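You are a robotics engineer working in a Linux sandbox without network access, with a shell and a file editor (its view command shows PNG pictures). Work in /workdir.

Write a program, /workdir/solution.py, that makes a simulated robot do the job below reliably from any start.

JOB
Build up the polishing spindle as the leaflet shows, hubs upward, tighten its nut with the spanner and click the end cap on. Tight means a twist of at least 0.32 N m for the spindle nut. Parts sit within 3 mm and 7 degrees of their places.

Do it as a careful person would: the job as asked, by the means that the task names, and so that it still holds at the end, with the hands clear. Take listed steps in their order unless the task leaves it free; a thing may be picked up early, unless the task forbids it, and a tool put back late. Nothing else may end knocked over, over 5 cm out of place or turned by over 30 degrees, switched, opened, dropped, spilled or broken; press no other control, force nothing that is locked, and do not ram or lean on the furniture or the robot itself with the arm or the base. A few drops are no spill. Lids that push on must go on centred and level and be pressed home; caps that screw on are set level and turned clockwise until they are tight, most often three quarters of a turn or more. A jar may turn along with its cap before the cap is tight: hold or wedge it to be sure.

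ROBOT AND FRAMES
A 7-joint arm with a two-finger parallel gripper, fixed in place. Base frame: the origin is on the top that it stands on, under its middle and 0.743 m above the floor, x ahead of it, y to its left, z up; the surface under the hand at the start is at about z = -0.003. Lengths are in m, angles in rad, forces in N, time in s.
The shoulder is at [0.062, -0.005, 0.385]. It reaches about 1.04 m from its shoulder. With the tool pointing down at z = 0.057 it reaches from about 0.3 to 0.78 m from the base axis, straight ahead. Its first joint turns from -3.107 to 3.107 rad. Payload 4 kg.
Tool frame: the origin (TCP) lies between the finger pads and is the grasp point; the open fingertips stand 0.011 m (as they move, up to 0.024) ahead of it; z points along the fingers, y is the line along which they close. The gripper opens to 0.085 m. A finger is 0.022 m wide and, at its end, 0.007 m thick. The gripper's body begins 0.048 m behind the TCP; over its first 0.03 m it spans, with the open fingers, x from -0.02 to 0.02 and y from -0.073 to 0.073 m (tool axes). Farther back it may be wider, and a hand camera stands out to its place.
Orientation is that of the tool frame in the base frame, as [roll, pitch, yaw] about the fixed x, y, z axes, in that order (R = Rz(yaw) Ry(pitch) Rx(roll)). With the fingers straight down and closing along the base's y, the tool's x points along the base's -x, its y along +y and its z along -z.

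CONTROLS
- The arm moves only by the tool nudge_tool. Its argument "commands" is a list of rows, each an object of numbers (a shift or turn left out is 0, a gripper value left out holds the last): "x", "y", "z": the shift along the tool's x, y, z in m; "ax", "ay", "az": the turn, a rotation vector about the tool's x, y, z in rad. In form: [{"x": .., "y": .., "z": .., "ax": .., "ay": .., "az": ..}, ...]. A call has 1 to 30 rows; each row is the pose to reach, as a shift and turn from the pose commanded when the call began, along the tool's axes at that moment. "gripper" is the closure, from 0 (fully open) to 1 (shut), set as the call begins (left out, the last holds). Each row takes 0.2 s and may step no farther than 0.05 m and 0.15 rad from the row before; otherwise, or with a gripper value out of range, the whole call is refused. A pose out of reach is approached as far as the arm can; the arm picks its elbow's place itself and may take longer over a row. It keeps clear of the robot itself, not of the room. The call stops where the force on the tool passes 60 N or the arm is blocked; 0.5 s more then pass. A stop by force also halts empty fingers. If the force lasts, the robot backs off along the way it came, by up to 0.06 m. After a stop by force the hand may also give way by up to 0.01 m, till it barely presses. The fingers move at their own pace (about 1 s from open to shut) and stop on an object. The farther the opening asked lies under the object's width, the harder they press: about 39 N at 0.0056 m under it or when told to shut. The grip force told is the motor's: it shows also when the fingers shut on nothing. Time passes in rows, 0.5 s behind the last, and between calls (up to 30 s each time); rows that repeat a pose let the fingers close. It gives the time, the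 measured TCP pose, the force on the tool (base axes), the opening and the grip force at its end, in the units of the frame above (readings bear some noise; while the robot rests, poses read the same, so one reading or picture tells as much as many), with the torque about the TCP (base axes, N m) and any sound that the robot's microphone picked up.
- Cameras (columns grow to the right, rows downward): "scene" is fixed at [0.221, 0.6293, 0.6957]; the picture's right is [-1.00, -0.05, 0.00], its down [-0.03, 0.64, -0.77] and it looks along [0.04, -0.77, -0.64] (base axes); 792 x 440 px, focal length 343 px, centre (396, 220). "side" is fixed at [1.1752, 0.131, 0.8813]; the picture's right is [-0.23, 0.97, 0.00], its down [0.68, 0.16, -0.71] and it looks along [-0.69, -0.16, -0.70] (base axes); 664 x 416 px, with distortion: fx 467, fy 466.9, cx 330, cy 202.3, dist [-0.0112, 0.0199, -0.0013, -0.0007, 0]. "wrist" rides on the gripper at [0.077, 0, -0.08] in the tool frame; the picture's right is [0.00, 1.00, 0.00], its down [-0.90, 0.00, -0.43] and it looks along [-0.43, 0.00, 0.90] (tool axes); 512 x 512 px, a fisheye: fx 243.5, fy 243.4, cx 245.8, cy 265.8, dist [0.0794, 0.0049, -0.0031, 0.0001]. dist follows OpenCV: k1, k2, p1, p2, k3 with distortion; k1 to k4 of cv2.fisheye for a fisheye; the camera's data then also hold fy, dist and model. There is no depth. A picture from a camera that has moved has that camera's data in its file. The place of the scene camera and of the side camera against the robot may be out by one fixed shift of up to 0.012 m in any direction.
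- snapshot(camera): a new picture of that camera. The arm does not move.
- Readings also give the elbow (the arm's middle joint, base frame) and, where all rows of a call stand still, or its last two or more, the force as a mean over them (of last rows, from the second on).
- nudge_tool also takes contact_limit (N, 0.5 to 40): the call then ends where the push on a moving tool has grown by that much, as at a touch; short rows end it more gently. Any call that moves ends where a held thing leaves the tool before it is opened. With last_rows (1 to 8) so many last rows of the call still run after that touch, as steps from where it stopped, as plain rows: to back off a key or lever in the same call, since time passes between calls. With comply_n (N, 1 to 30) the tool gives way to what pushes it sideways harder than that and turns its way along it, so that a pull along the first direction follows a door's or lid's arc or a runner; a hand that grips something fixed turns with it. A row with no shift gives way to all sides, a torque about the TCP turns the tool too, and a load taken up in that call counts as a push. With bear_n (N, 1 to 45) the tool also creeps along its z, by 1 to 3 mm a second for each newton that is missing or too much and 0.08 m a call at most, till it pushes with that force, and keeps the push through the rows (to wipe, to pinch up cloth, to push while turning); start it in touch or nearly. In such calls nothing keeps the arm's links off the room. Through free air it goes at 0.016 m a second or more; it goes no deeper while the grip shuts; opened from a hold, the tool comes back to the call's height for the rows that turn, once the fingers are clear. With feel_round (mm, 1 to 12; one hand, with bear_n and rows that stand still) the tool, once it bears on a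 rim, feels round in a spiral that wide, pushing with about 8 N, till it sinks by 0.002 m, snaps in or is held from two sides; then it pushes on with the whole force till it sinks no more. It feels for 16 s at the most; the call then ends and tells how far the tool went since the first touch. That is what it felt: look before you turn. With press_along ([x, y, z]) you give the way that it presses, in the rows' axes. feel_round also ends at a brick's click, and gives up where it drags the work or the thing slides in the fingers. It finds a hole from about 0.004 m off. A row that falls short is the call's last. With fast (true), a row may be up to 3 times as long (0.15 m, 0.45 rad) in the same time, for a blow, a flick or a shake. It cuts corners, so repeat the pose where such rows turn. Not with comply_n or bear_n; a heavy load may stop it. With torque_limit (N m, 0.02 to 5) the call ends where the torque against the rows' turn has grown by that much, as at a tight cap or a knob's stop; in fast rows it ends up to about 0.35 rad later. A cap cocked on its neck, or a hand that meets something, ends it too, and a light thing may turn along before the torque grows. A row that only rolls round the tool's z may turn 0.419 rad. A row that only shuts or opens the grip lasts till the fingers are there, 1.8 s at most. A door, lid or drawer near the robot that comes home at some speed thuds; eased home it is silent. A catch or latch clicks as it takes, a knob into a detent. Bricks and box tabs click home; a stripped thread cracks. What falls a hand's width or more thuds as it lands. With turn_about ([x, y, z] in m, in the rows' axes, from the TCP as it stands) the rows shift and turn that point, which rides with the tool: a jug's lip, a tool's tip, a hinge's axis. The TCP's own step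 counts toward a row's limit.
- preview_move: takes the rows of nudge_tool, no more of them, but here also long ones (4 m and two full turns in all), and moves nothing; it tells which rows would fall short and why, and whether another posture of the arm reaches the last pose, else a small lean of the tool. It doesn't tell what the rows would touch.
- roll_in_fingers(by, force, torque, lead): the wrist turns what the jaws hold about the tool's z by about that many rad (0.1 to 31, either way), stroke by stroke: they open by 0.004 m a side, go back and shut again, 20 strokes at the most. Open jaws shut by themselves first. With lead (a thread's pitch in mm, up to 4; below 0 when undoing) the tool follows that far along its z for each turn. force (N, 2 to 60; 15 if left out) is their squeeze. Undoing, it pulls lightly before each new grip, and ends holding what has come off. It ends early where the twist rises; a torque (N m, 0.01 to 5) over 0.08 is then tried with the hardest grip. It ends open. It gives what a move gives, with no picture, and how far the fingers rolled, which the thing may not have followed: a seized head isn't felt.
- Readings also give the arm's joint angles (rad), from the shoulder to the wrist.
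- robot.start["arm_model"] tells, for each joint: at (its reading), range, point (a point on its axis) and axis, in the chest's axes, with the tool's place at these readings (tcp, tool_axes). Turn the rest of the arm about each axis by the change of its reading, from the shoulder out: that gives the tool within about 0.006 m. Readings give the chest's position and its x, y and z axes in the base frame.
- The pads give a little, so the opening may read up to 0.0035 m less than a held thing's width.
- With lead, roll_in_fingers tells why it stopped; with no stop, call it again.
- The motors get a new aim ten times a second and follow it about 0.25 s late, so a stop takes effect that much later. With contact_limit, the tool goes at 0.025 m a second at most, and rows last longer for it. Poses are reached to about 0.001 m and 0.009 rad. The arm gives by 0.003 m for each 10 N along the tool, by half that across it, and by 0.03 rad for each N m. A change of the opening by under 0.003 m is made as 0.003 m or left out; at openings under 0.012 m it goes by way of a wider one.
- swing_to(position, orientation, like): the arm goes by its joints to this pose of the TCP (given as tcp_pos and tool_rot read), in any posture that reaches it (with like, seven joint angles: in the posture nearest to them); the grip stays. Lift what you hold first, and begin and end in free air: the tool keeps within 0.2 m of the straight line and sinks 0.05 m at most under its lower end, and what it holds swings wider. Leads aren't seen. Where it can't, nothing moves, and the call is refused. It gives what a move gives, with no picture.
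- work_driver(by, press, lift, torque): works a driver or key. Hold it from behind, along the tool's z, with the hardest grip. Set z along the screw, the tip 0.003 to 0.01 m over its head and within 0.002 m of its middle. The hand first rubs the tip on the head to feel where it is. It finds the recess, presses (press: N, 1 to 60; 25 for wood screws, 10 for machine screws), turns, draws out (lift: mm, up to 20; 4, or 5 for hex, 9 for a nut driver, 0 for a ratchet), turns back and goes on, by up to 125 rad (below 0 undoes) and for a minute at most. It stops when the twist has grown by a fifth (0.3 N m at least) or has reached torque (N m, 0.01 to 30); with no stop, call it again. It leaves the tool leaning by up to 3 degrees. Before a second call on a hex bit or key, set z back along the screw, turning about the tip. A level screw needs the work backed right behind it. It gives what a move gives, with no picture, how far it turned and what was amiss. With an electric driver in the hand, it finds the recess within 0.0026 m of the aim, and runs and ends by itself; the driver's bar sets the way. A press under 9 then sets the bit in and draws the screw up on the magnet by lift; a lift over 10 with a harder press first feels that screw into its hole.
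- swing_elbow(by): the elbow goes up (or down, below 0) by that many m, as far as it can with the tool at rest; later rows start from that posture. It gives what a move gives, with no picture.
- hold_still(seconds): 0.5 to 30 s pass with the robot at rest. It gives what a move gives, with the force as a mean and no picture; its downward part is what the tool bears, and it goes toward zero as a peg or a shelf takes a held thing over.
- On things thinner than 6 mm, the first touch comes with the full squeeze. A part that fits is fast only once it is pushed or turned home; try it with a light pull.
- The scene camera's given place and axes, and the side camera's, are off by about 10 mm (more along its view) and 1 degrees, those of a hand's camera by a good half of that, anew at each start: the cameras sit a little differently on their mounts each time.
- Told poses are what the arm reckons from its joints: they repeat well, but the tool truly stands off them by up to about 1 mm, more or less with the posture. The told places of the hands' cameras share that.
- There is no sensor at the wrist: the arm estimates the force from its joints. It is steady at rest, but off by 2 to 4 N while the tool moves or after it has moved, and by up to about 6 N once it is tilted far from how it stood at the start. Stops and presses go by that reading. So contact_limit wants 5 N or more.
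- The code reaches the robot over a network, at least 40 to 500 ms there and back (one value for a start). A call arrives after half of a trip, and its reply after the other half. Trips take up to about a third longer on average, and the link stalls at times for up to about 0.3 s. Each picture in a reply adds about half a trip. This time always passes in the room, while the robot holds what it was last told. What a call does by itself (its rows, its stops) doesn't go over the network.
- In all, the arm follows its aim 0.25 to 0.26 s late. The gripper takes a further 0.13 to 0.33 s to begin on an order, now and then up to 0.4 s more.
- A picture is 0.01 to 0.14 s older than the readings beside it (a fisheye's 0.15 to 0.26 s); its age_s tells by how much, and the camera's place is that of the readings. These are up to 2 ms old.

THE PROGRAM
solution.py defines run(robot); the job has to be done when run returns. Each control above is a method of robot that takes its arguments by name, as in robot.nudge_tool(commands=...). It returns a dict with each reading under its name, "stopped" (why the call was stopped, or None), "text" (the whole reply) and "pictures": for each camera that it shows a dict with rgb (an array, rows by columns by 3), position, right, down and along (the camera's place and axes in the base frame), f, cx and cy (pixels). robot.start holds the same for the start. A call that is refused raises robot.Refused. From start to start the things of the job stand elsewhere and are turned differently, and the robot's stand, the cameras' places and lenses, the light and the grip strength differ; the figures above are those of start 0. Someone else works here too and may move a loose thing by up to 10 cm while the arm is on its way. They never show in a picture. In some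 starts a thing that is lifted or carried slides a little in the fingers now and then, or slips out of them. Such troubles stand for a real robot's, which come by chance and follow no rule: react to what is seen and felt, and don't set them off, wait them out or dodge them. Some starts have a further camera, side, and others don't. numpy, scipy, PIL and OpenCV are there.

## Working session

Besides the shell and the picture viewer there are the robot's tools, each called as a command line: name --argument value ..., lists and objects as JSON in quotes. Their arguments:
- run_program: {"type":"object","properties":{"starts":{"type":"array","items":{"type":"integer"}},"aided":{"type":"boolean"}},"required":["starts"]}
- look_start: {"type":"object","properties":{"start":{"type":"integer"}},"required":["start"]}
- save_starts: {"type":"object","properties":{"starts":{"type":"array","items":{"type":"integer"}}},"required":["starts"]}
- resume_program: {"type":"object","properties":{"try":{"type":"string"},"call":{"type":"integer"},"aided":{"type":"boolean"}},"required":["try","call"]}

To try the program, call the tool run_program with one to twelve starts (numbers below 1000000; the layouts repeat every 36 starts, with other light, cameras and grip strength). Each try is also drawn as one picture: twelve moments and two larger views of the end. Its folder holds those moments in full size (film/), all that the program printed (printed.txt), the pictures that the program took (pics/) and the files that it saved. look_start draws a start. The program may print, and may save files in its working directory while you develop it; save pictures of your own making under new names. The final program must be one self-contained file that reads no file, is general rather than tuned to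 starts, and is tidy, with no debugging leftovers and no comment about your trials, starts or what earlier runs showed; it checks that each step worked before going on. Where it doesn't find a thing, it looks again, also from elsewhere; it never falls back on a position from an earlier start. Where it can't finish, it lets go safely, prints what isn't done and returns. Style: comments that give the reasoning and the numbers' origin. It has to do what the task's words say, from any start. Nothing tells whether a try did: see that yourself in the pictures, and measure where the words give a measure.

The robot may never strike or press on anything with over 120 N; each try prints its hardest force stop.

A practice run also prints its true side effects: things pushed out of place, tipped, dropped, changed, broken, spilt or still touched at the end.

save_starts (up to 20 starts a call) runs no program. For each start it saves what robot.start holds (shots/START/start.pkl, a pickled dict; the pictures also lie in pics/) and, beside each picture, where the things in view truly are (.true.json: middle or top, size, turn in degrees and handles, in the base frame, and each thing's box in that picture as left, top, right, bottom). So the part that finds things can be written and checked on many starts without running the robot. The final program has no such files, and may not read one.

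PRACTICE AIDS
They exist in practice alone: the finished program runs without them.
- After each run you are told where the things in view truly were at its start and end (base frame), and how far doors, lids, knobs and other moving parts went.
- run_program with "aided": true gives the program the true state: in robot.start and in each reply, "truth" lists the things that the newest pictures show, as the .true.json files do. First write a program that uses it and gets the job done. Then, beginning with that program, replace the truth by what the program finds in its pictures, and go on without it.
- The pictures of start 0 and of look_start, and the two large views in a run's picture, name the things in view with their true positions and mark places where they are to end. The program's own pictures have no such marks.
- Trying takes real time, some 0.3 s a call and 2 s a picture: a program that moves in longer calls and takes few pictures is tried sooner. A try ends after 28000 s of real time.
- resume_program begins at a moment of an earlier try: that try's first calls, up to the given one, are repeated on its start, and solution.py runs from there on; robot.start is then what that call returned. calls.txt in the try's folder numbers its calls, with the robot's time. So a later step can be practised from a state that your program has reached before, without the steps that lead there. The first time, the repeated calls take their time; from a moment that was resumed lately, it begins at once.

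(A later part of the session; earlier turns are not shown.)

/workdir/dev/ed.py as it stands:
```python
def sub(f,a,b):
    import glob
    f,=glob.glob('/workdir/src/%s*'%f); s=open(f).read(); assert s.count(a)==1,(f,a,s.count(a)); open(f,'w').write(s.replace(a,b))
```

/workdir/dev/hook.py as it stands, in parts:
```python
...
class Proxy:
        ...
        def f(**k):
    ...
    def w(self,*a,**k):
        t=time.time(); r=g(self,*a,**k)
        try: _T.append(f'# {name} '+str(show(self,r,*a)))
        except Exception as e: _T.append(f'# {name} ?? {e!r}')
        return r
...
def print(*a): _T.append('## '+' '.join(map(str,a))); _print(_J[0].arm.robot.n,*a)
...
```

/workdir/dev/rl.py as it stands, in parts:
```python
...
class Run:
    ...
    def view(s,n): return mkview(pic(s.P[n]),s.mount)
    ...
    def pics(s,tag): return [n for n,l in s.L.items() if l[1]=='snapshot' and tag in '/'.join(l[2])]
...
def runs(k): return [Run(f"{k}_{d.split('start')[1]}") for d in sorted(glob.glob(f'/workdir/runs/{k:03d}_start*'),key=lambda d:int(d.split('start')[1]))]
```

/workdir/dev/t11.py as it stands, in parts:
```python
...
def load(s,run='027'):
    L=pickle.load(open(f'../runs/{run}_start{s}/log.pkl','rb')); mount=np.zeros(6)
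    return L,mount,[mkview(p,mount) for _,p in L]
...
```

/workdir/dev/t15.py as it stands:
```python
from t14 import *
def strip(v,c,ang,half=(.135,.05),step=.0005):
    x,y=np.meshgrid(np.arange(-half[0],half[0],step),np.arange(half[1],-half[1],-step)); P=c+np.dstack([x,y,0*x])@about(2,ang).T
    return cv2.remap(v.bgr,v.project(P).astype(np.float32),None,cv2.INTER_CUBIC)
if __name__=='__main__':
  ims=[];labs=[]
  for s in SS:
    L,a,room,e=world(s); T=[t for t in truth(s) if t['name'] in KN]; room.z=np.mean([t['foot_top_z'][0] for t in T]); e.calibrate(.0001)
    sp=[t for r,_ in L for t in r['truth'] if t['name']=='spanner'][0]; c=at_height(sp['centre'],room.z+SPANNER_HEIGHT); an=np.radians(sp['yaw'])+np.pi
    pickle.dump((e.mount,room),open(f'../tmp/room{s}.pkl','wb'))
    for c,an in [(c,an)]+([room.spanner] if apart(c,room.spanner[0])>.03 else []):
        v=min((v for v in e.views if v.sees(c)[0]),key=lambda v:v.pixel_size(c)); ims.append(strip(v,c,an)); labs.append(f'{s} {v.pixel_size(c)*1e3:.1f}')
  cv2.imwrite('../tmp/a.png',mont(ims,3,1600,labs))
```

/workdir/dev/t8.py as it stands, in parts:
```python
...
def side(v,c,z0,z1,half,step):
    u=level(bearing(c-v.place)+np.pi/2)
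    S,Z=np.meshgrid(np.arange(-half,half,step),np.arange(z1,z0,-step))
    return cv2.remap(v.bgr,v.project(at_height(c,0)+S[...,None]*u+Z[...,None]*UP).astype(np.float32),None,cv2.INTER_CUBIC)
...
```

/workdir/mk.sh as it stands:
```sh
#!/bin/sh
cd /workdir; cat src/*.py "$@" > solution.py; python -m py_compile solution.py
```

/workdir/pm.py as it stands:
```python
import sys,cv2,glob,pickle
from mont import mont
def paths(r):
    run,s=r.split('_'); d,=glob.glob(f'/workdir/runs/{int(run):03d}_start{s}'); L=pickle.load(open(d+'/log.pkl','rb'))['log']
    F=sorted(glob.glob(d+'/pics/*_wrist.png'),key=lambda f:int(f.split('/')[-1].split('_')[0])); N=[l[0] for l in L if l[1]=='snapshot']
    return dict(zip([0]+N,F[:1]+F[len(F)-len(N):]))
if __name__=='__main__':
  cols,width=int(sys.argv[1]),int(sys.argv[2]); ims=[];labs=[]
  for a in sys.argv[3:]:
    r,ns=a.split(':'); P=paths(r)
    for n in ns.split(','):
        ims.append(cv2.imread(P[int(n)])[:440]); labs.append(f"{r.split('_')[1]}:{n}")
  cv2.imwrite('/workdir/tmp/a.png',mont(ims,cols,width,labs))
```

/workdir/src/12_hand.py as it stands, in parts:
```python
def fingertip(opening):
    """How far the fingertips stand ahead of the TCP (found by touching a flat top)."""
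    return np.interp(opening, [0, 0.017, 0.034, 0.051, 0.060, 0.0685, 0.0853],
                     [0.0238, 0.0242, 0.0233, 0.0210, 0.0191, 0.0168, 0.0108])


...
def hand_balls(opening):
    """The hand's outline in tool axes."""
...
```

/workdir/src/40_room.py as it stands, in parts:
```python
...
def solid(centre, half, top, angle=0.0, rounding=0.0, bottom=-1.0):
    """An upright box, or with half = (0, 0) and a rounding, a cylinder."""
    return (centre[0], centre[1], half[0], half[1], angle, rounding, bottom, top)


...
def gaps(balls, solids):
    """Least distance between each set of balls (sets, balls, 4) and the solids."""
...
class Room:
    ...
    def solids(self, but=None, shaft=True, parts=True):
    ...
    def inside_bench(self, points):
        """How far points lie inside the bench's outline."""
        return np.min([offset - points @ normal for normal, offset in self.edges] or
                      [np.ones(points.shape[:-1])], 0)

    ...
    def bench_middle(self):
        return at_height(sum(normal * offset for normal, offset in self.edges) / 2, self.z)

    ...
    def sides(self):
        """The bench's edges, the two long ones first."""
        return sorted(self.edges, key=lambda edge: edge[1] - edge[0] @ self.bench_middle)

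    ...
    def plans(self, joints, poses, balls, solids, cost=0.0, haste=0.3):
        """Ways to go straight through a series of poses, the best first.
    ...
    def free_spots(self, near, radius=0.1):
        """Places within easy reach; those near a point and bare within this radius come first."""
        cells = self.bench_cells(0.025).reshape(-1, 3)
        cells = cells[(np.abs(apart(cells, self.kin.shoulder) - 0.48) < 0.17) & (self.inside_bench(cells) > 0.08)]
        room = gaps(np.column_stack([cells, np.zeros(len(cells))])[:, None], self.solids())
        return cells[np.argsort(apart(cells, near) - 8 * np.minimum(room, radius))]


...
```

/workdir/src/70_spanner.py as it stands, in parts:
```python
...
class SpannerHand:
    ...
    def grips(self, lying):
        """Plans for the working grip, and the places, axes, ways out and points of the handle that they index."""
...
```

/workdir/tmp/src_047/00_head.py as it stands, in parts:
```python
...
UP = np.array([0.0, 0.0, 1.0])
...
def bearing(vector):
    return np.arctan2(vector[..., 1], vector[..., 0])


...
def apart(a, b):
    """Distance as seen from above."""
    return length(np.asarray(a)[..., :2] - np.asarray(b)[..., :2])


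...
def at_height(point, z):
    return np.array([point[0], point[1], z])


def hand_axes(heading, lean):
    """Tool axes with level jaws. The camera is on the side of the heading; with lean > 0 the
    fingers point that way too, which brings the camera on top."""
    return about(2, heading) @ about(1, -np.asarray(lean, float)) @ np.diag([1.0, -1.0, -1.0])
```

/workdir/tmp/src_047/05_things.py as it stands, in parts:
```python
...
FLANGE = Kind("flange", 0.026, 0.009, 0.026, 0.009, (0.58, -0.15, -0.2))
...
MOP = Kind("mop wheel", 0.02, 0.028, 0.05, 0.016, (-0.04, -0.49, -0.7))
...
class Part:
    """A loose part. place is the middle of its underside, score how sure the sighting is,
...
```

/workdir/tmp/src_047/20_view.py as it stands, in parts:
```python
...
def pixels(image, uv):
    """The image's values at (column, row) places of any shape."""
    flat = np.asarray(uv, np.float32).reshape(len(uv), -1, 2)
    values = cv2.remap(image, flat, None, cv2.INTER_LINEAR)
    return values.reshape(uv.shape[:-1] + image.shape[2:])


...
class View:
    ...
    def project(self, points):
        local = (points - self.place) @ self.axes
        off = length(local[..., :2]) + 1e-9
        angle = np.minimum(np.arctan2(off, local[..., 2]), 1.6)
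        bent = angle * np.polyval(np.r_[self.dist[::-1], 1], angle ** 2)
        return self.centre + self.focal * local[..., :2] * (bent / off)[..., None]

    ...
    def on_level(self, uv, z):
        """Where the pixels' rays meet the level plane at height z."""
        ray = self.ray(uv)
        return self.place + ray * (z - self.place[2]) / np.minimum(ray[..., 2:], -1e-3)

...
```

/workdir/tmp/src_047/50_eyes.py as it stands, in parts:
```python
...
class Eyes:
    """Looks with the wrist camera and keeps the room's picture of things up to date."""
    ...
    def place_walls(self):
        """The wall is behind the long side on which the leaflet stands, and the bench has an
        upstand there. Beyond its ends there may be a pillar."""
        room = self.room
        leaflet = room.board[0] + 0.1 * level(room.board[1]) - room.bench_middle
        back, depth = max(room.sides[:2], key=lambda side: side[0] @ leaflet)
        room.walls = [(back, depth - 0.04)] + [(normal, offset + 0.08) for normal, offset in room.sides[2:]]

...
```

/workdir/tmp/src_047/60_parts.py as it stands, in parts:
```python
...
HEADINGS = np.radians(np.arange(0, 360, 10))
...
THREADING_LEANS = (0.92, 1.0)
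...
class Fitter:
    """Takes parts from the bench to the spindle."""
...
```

View /workdir/tmp/a.png

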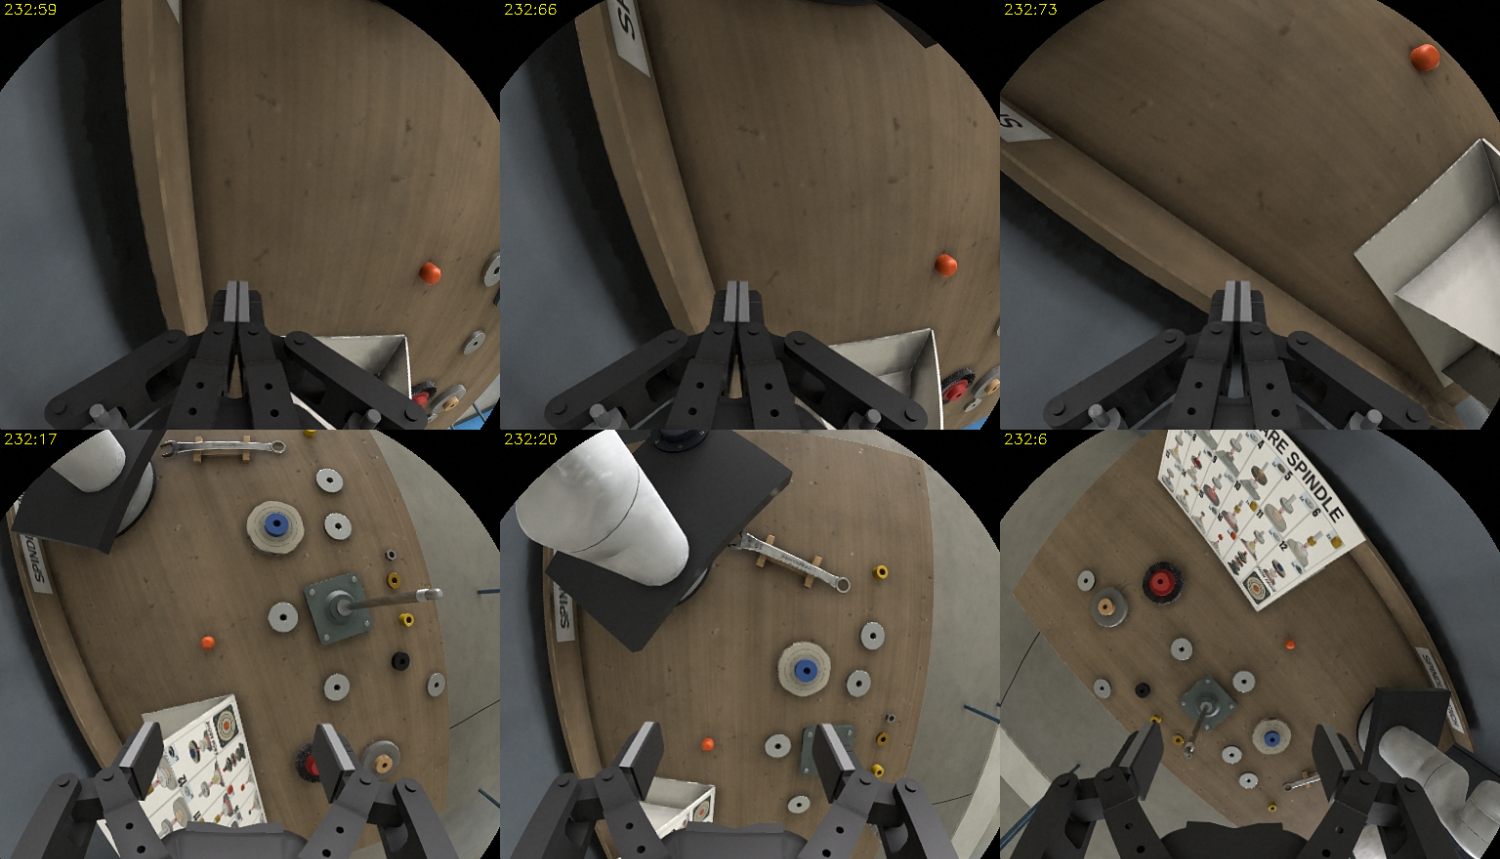

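```bash
cd /workdir/dev; cat > t89.py <<'E'
from rl import *
r=Run('50_232'); room=r.room(-1); back=room.walls[0][0]; print(room.walls)
k=512/500
v=r.view(59)
for uv in ((185,100),(192,200),(203,290)): print('foot',v.on_level(np.array(uv)*k,room.z)@back)
for z in (.06,.07,.08,.09,.1):
  print(z,[round(float(v.on_level(np.array(uv)*k,room.z+z)@back),3) for uv in ((166,100),(170,200),(123,100),(135,200))], round(float(r.view(73).on_level(np.array((100,235))*k,room.z+z)@back),3))
T=[]
for r in runs(50)+runs(47)+runs(42):
    room=r.room(1); (a,oa),(b,ob)=room.sides[:2]; back,wo=room.walls[0]
    along=np.cross(UP,back); V=[r.view(n) for n in r.pics('survey')+r.pics('add')][:6]
    s=np.arange(-.16,.04,.002); t=np.arange(-.6,.6,.01)
    pts=at_height(room.bench_middle+back*(wo+.04-room.bench_middle@back),room.z)+s[:,None,None]*back+t[None,:,None]*along
    cols=[]
    for v in V:
        uv=v.project(pts); w=pixels(v.clear,uv)>.5; b=pixels(v.tint,uv)[...,0]; w&=(pixels(v.wood,uv)[10:35].mean(0)>.9)&w[:70].all(0)
        cols.append(b[:,w.all(0)|w[:70].all(0)])
    c=np.median(np.hstack(cols),1); 
    print(r.name,'depth %.3f'%(oa+ob),'len %.2f'%sum(o for _,o in room.sides[2:]),'back %.3f'%(wo+.04),'dark at %.3f (%.2f)'%(s[c[:70].argmin()],c[:70].min()),'from front %.3f'%(oa+ob+s[c[:70].argmin()]),'board %.3f'%(wo+.04-room.board[0]@back))
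E
python t89.py; grep -n "def find_bench" -A42 ../src/25_find.py
```

```text
[(array([-0.7431, -0.6691,  0.    ]), np.float64(0.21571988845581655)), (array([-0.6691,  0.7431,  0.    ]), np.float64(0.2731876282812022)), (array([ 0.6691, -0.7431,  0.    ]), np.float64(1.1480582538284934))]
foot 0.16923181530840517
foot 0.1697031549612113
foot 0.16874658725191627
0.06 [0.169, 0.172, 0.194, 0.195] 0.192
0.07 [0.166, 0.169, 0.19, 0.19] 0.185
0.08 [0.164, 0.166, 0.185, 0.186] 0.178
0.09 [0.161, 0.164, 0.181, 0.181] 0.17
0.1 [0.158, 0.161, 0.177, 0.177] 0.163
50_216 depth 0.826 len 1.33 back 0.293 dark at -0.098 (-0.43) from front 0.728 board 0.360
50_217 depth 0.831 len 1.40 back 0.334 dark at -0.106 (-0.49) from front 0.725 board 0.336
50_218 depth 0.825 len 1.29 back 0.299 dark at -0.098 (-0.42) from front 0.727 board 0.381
50_219 depth 0.820 len 1.39 back 0.690 dark at -0.096 (-0.41) from front 0.724 board 0.380
50_220 depth 0.838 len 1.38 back 0.393 dark at -0.110 (-0.45) from front 0.728 board 0.401
50_221 depth 0.818 len 1.32 back 0.254 dark at -0.090 (-0.48) from front 0.728 board 0.325
50_222 depth 0.826 len 1.33 back 0.285 dark at -0.096 (-0.45) from front 0.730 board 0.372
50_223 depth 0.822 len 1.39 back 0.361 dark at -0.096 (-0.44) from front 0.726 board 0.426
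50_224 depth 0.823 len 1.33 back 0.264 dark at -0.096 (-0.44) from front 0.727 board 0.401
50_225 depth 0.825 len 1.36 back 0.280 dark at -0.098 (-0.45) from front 0.727 board 0.323
50_226 depth 0.830 len 1.33 back 0.260 dark at -0.108 (-0.50) from front 0.722 board 0.352
50_232 depth 0.819 len 1.26 back 0.256 dark at -0.090 (-0.54) from front 0.729 board 0.334
47_114 depth 0.830 len 1.32 back 0.300 dark at -0.104 (-0.37) from front 0.726 board 0.377
47_125 depth 0.818 len 1.33 back 0.657 dark at -0.094 (-0.39) from front 0.724 board 0.396
47_147 depth 0.820 len 1.36 back 0.690 dark at -0.098 (-0.39) from front 0.722 board 0.377
47_157 depth 0.831 len 1.42 back 0.321 dark at -0.104 (-0.46) from front 0.727 board 0.383
47_159 depth 0.822 len 1.29 back 0.239 dark at -0.098 (-0.49) from front 0.724 board 0.336
47_160 depth 0.823 len 1.32 back 0.260 dark at -0.096 (-0.50) from front 0.727 board 0.340
47_162 depth 0.819 len 1.36 back 0.317 dark at -0.094 (-0.45) from front 0.725 board 0.321
47_165 depth 0.832 len 1.42 back 0.375 dark at -0.022 (-0.96) from front 0.810 board 0.327
47_168 depth 0.813 len 1.29 back 0.282 dark at -0.088 (-0.46) from front 0.725 board 0.352
47_169 depth 0.826 len 1.32 back 0.275 dark at -0.098 (-0.44) from front 0.728 board 0.346
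47_171 depth 0.836 len 1.32 back 0.331 dark at -0.114 (-0.47) from front 0.722 board 0.338
47_172 depth 0.827 len 1.32 back 0.291 dark at -0.098 (-0.44) from front 0.729 board 0.339
42_8 depth 0.828 len 1.30 back 0.270 dark at -0.102 (-0.43) from front 0.726 board 0.405
42_108 depth 0.820 len 1.32 back 0.288 dark at -0.092 (-0.46) from front 0.728 board 0.354
42_110 depth 0.815 len 1.27 back 0.288 dark at -0.088 (-0.45) from front 0.727 board 0.372
42_112 depth 0.836 len 1.34 back 0.393 dark at -0.028 (-1.10) from front 0.808 board 0.401
42_114 depth 0.826 len 1.36 back 0.284 dark at -0.094 (-0.43) from front 0.732 board 0.368
42_115 depth 0.819 len 1.31 back 0.361 dark at -0.096 (-0.46) from front 0.723 board 0.424
42_118 depth 0.819 len 1.34 back 0.243 dark at -0.094 (-0.49) from front 0.725 board 0.346
42_120 depth 0.827 len 1.32 back 0.306 dark at -0.022 (-0.76) from front 0.805 board 0.458
42_122 depth 0.820 len 1.28 back 0.290 dark at -0.098 (-0.43) from front 0.722 board 0.388
42_125 depth 0.818 len 1.32 back 0.656 dark at -0.094 (-0.39) from front 0.724 board 0.394
42_127 depth 0.825 len 1.33 back 0.703 dark at -0.100 (-0.45) from front 0.725 board 0.385
42_128 depth 0.821 len 1.32 back 0.279 dark at -0.098 (-0.52) from front 0.723 board 0.381
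137:def find_bench(views, z, known_sides=()):
138-    """The four sides (outward normal, offset) of the rectangle round the wood and the stand."""
139-    cells = grid((0.3, 0), 1.3, 0.01, z)
140-    seen = ndimage.binary_opening(plan_view(views, lambda v: v.wood, cells) > 0.45, iterations=2)
141-    for normal, offset in known_sides:
142-        seen &= cells @ normal <= offset
143-    if not seen.any():
144-        return []
145-    labels, _ = ndimage.label(seen | (apart(cells, (0, 0)) < 0.25))       # the stand hides the wood round it
146-    wood = cells[seen & (labels == np.bincount(labels[seen]).argmax())]
147-    # Turned the right way, the rectangle has the most wood close along its sides.
148-    out = wood @ level(np.radians(np.arange(360))).T
149-    angle = np.radians(((out > out.max(0) - 0.025).sum(0) ** 2).reshape(4, 90).sum(0).argmax())
150-    points = np.vstack([wood, circle(0.1)[0] + [0.04, 0, 0]])
151-    return [(normal, (points @ normal).max()) for normal in level(angle + np.arange(4) * np.pi / 2)]
152-
153-
154-def find_board(views, spots):
155-    """The leaflet: white all over, with no white round it. spots are places for its lower edge."""
156-    # Closing wipes the print out. Paper is about 2.5 times as bright as the wood.
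157-    papers = [(np.clip(cv2.morphologyEx(view.tint[..., 0], cv2.MORPH_CLOSE, np.ones((7, 7))) * 3 - 1.1, 0, 1) - 0.3)
158-              * view.clear for view in views]
159-
160-    def on_board(across, up):
161-        return np.column_stack([up * BOARD_TOP * BOARD_LEAN, across * BOARD_HALF, up * BOARD_TOP])
162-
163-    def best(edges, backs, margin):
164-        """The best of these poses, judged at points that lie a share margin inside and outside its rim."""
165-        ticks = np.linspace(margin - 1, 1 - margin, 5)
166-        inside = on_board(np.tile(ticks, 3), np.repeat([0.06, 0.5, 0.94], 5))
167-        outside = np.vstack([on_board(np.repeat([-1, 1], 3) * (1 + margin), np.tile([0.1, 0.5, 0.9], 2)),
168-                             on_board(ticks, np.full(5, 1.08)), on_board(ticks, np.zeros(5)) - [0.02, 0, 0]])
169-        points, signs = np.vstack([inside, outside]), np.repeat([1.0, -0.7], [len(inside), len(outside)])
170-        scores = [sum(pixels(paper, view.project(edges[:, None] + points @ about(2, back).T)) @ signs
171-                      for view, paper in zip(views, papers)) for back in backs]
172-        row, column = np.unravel_index(np.argmax(scores), (len(backs), len(edges)))
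173-        return edges[column], backs[row], np.max(scores)
174-
175-    edge, back, score = best(spots, np.radians(np.arange(0, 360, 12)), 0.09)
176-    # A shift along its length costs little score, so the wide search is made more than once.
177-    for step, margin in [(0.012, 0.09)] * 2 + [(0.004, 0.05), (0.002, 0.03)]:
178-        edge, back, score = best(grid(edge, 4.1 * step, step, edge[2]).reshape(-1, 3), back + 4 * step * np.arange(-4, 5), margin)
179-        edge, back, score = best(edge + np.outer(step * np.arange(-25, 26), level(back + np.pi / 2)), [back], margin)
```

```bash
cd /workdir/dev; python - <<'E'
from ed import sub
sub('05','''# The leaflet is a board''','''# The bench, from its front edge: the foot of the upstand along its back, and the wall behind that.
UPSTAND, UPSTAND_TOP, WALL = 0.72, 0.07, 0.77

# The leaflet is a board''')
sub('50','''        """The wall is behind the long side on which the leaflet stands, and the bench has an
        upstand there. Beyond its ends there may be a pillar."""''','''        """The wall is behind the long side on which the leaflet stands. Beyond the bench's ends
        there may be a pillar."""''')
sub('50','''        back, depth = max(room.sides[:2], key=lambda side: side[0] @ leaflet)
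        room.walls = [(back, depth - 0.04)] +''','''        front, ahead = min(room.sides[:2], key=lambda side: side[0] @ leaflet)
        room.walls = [(-front, WALL - ahead)] +''')
sub('40','''        self.walls = []            # (outward normal, offset)''','''        self.walls = []            # (outward normal, offset), the one behind the bench first''')
sub('40','''        if self.board is not None:
            edge, back = self.board''','''        for normal, offset in self.walls[:1]:
            found.append(solid(normal * offset, (WALL - UPSTAND, 2), self.z + UPSTAND_TOP, bearing(normal)))
        if self.board is not None:
            edge, back = self.board''')
sub('60','''room.free_spots(room.spindle)[:30]''','''room.free_spots(room.spindle, 0.06)[:30]''')
sub('60','''np.argsort(-bareness)[:5]]''','''np.argsort(-bareness)[:5 + 5 * room.setbacks]]''')
E
cd ..; ./mk.sh dev/hook.py; cd dev; cat > t90.py <<'E'
from rl import *
import types
from multiprocessing import Pool
def job(name):
    r=Run(name); room=r.room(1); e=Eyes.__new__(Eyes); e.room=room; e.place_walls()
    arm=types.SimpleNamespace(joints=r.S[1]['joints']); f=Fitter(arm,room,None); out=[]
    R=hand_axes(HEADINGS,0*HEADINGS); bad=0; sp=room.free_spots(room.spindle,.06)[:30]
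    for spot in sp:
        p=np.tile(spot+fingertip(0)*UP,(36,1)); pl=room.plans(arm.joints,[(p+.025*UP,R),(p,R)],hand_balls(0),room.solids()); bad+=not pl or pl[0].gap<.01
    rm=gaps(np.column_stack([sp,0*sp[:,0]])[:,None],room.solids())
    S={tuple(room.free_spots(p.place)[0]) for p in room.parts}; G=[]
    for s in S:
        s=np.array(s); G.append((*s[:2].round(2).tolist(),round(float(gaps(np.r_[s,0][None,None],room.solids())[0]),3),[round(1e3*max([p.gap for p in f.grips(Part(k,s),l)[0][:5]],default=0)) for k,l in ((MOP,THREADING_LEANS),(FLANGE,THREADING_LEANS),(FLANGE,[0.]))]))
    return name,bad,round(rm.min(),3),round(apart(sp,room.spindle).max(),2),len(S),min(g[2] for g in G),[g for g in G if min(g[3])<8]
if __name__=='__main__':
    N={}
    for k in (35,37,40,42,47,50):
        for d in glob.glob(f'/workdir/runs/{k:03d}_start*'): n=int(d.split('start')[1]); N[n%36]=f'{k}_{n}'
    print(len(N))
    for o in Pool(2).map(job,[N[k] for k in sorted(N)]): print(*o)
E
OMP_NUM_THREADS=1 python t90.py
```

```text
36multiprocessing.pool.RemoteTraceback: 
"""
Traceback (most recent call last):
  File "/workdir/dev/t90.py", line 13, in job
    s=np.array(s); G.append((*s[:2].round(2).tolist(),round(float(gaps(np.r_[s,0][None,None],room.solids())[0]),3),[round(1e3*max([p.gap for p in f.grips(Part(k,s),l)[0][:5]],default=0)) for k,l in ((MOP,THREADING_LEANS),(FLANGE,THREADING_LEANS),(FLANGE,[0.]))]))
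                                                                                                                                                          ~~~~^^^^^
TypeError: Part.__init__() missing 3 required positional arguments: 'angle', 'score', and 'grain'
"""

The above exception was the direct cause of the following exception:

Traceback (most recent call last):
  File "/workdir/dev/t90.py", line 20, in <module>
    for o in Pool(2).map(job,[N[k] for k in sorted(N)]): print(*o)
             ~~~~~~~~~~~^^^^^^^^^^^^^^^^^^^^^^^^^^^^^^^
TypeError: Part.__init__() missing 3 required positional arguments: 'angle', 'score', and 'grain'
```

```bash
cd /workdir/dev; sed -i 's/Part(k,s)/Part(k,s,0,1,1)/' t90.py; OMP_NUM_THREADS=1 python t90.py | cut -c1-230
```

```text
36
50_216 0 0.032 0.31 6 0.099 []
50_217 0 0.042 0.26 5 0.058 []
50_218 0 0.04 0.27 10 0.059 []
50_219 2 0.036 0.28 2 0.058 []
50_220 0 0.042 0.28 3 0.101 []
50_221 0 0.042 0.26 5 0.06 []
50_222 0 0.037 0.22 5 0.065 []
50_223 0 0.043 0.25 6 0.101 []
50_224 0 0.044 0.21 4 0.079 []
50_225 0 0.036 0.27 4 0.066 []
50_226 0 0.043 0.25 4 0.059 []
40_11 0 0.036 0.29 5 0.093 []
42_120 1 0.037 0.31 4 0.055 []
47_157 1 0.041 0.27 4 0.054 []
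42_122 0 0.038 0.27 4 0.084 []
47_159 0 0.045 0.26 5 0.067 []
50_232 0 0.038 0.25 8 0.07 []
47_125 0 0.042 0.27 5 0.075 []
47_162 0 0.036 0.31 4 0.078 []
42_127 0 0.039 0.3 5 0.064 []
42_128 0 0.044 0.28 6 0.062 []
47_165 0 0.036 0.29 5 0.06 []
40_22 0 0.041 0.29 2 0.079 []
40_23 1 0.035 0.3 8 0.053 [(0.63, -0.31, 0.053, [20, 7, 24])]
47_168 0 0.036 0.28 5 0.059 []
47_169 0 0.041 0.26 5 0.061 []
40_26 0 0.038 0.3 5 0.062 []
47_171 0 0.05 0.21 6 0.08 []
47_172 0 0.033 0.32 4 0.072 []
37_29 0 0.033 0.22 4 0.066 []
37_30 0 0.04 0.29 7 0.049 []
37_31 0 0.048 0.21 4 0.084 []
40_32 0 0.049 0.21 5 0.095 []
37_33 0 0.041 0.27 2 0.101 []
40_34 0 0.035 0.29 8 0.056 [(-0.24, 0.34, 0.102, [24, 17, 0]), (-0.22, 0.14, 0.113, [32, 21, 0]), (-0.24, 0.44, 0.118, [30, 28, 0])]
40_35 1 0.046 0.27 5 0.073 []
```

```bash
cd /workdir/dev; python - <<'E'
from ed import sub
sub('40','''        cells = cells[(np.abs(apart(cells, self.kin.shoulder) - 0.48) < 0.17) & (self.inside_bench(cells) > 0.08)]
''','''        handy = (np.abs(apart(cells, self.kin.shoulder) - 0.48) < 0.17) & (cells[:, 0] > self.kin.shoulder[0])
        cells = cells[handy & (self.inside_bench(cells) > 0.08)]
''')
E
cd ..; ./mk.sh dev/hook.py; cd dev; python t70.py 50 | cut -c1-120; cd ..; python - <<'E'
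import glob,pickle,numpy as np
for d in sorted(glob.glob('/workdir/runs/050*/log.pkl')):
    L=pickle.load(open(d,'rb'))['log']
    print(d[14:26],[(l[0],l[2][-1],round(float(np.linalg.norm(l[3]['wrist_force'])))) for l in L if 'swing' in l[2] and np.linalg.norm(l[3]['wrist_force'])>8.5][:6], sum('swing' in l[2] and l[1]=='nudge_tool' for l in L))
E
```

```text
50_216 410 n3 stop=             d=100.6 dF=[  1.3  -0.9   1.4] steps 25 twmax 1.85 nut nan
50_217 401 n3 stop=             d=100.6 dF=[ -0.8  -0.2   0.5] steps 24 twmax 1.66 nut nan
50_218 408 n3 stop=             d=100.4 dF=[ -0.4   2.7  -2.1] steps 24 twmax 1.67 nut nan
50_219 489 n3 stop=             d=102.1 dF=[  1.4  -1.8   0.8] steps 30 twmax 2.20 nut nan
50_220 408 n3 stop=             d=99.7 dF=[ -3.3  -1.0   0.4] steps 26 twmax 2.13 nut nan
50_221 451 n3 stop=             d=102.1 dF=[  0.7  -1.0  -0.6] steps 25 twmax 1.41 nut nan
50_222 397 n3 stop=             d=101.3 dF=[  0.6   0.9   1.5] steps 24 twmax 1.91 nut nan
50_223 431 n3 stop=             d=100.4 dF=[ -1.5   3.0   1.1] steps 26 twmax 2.18 nut nan
50_224 420 n3 stop=             d=101.9 dF=[ -0.5  -1.5  -1.2] steps 23 twmax 1.93 nut nan
50_225 403 n3 stop=             d=102.2 dF=[  1.0  -0.7   0.6] steps 34 twmax -0.02 nut nan
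50_225 449 n3 stop=             d=103.5 dF=[ -0.7  -2.3  -1.5] steps 22 twmax 0.71 nut nan
50_225 483 n3 stop=             d=101.9 dF=[ -1.4  -1.1  -0.2] steps  3 twmax 0.83 nut nan
50_226 455 n3 stop=             d=100.9 dF=[ -0.7  -0.2  -0.6] steps 24 twmax 1.73 nut nan
050_start216 [] 0
050_start217 [] 0
050_start218 [] 0
050_start219 [] 0
050_start220 [] 0
050_start221 [] 0
050_start222 [] 0
050_start223 [] 0
050_start224 [] 0
050_start225 [] 0
050_start226 [] 0
050_start232 [(54, 'swing_toward', 35), (68, 'swing_toward', 36)] 0
```

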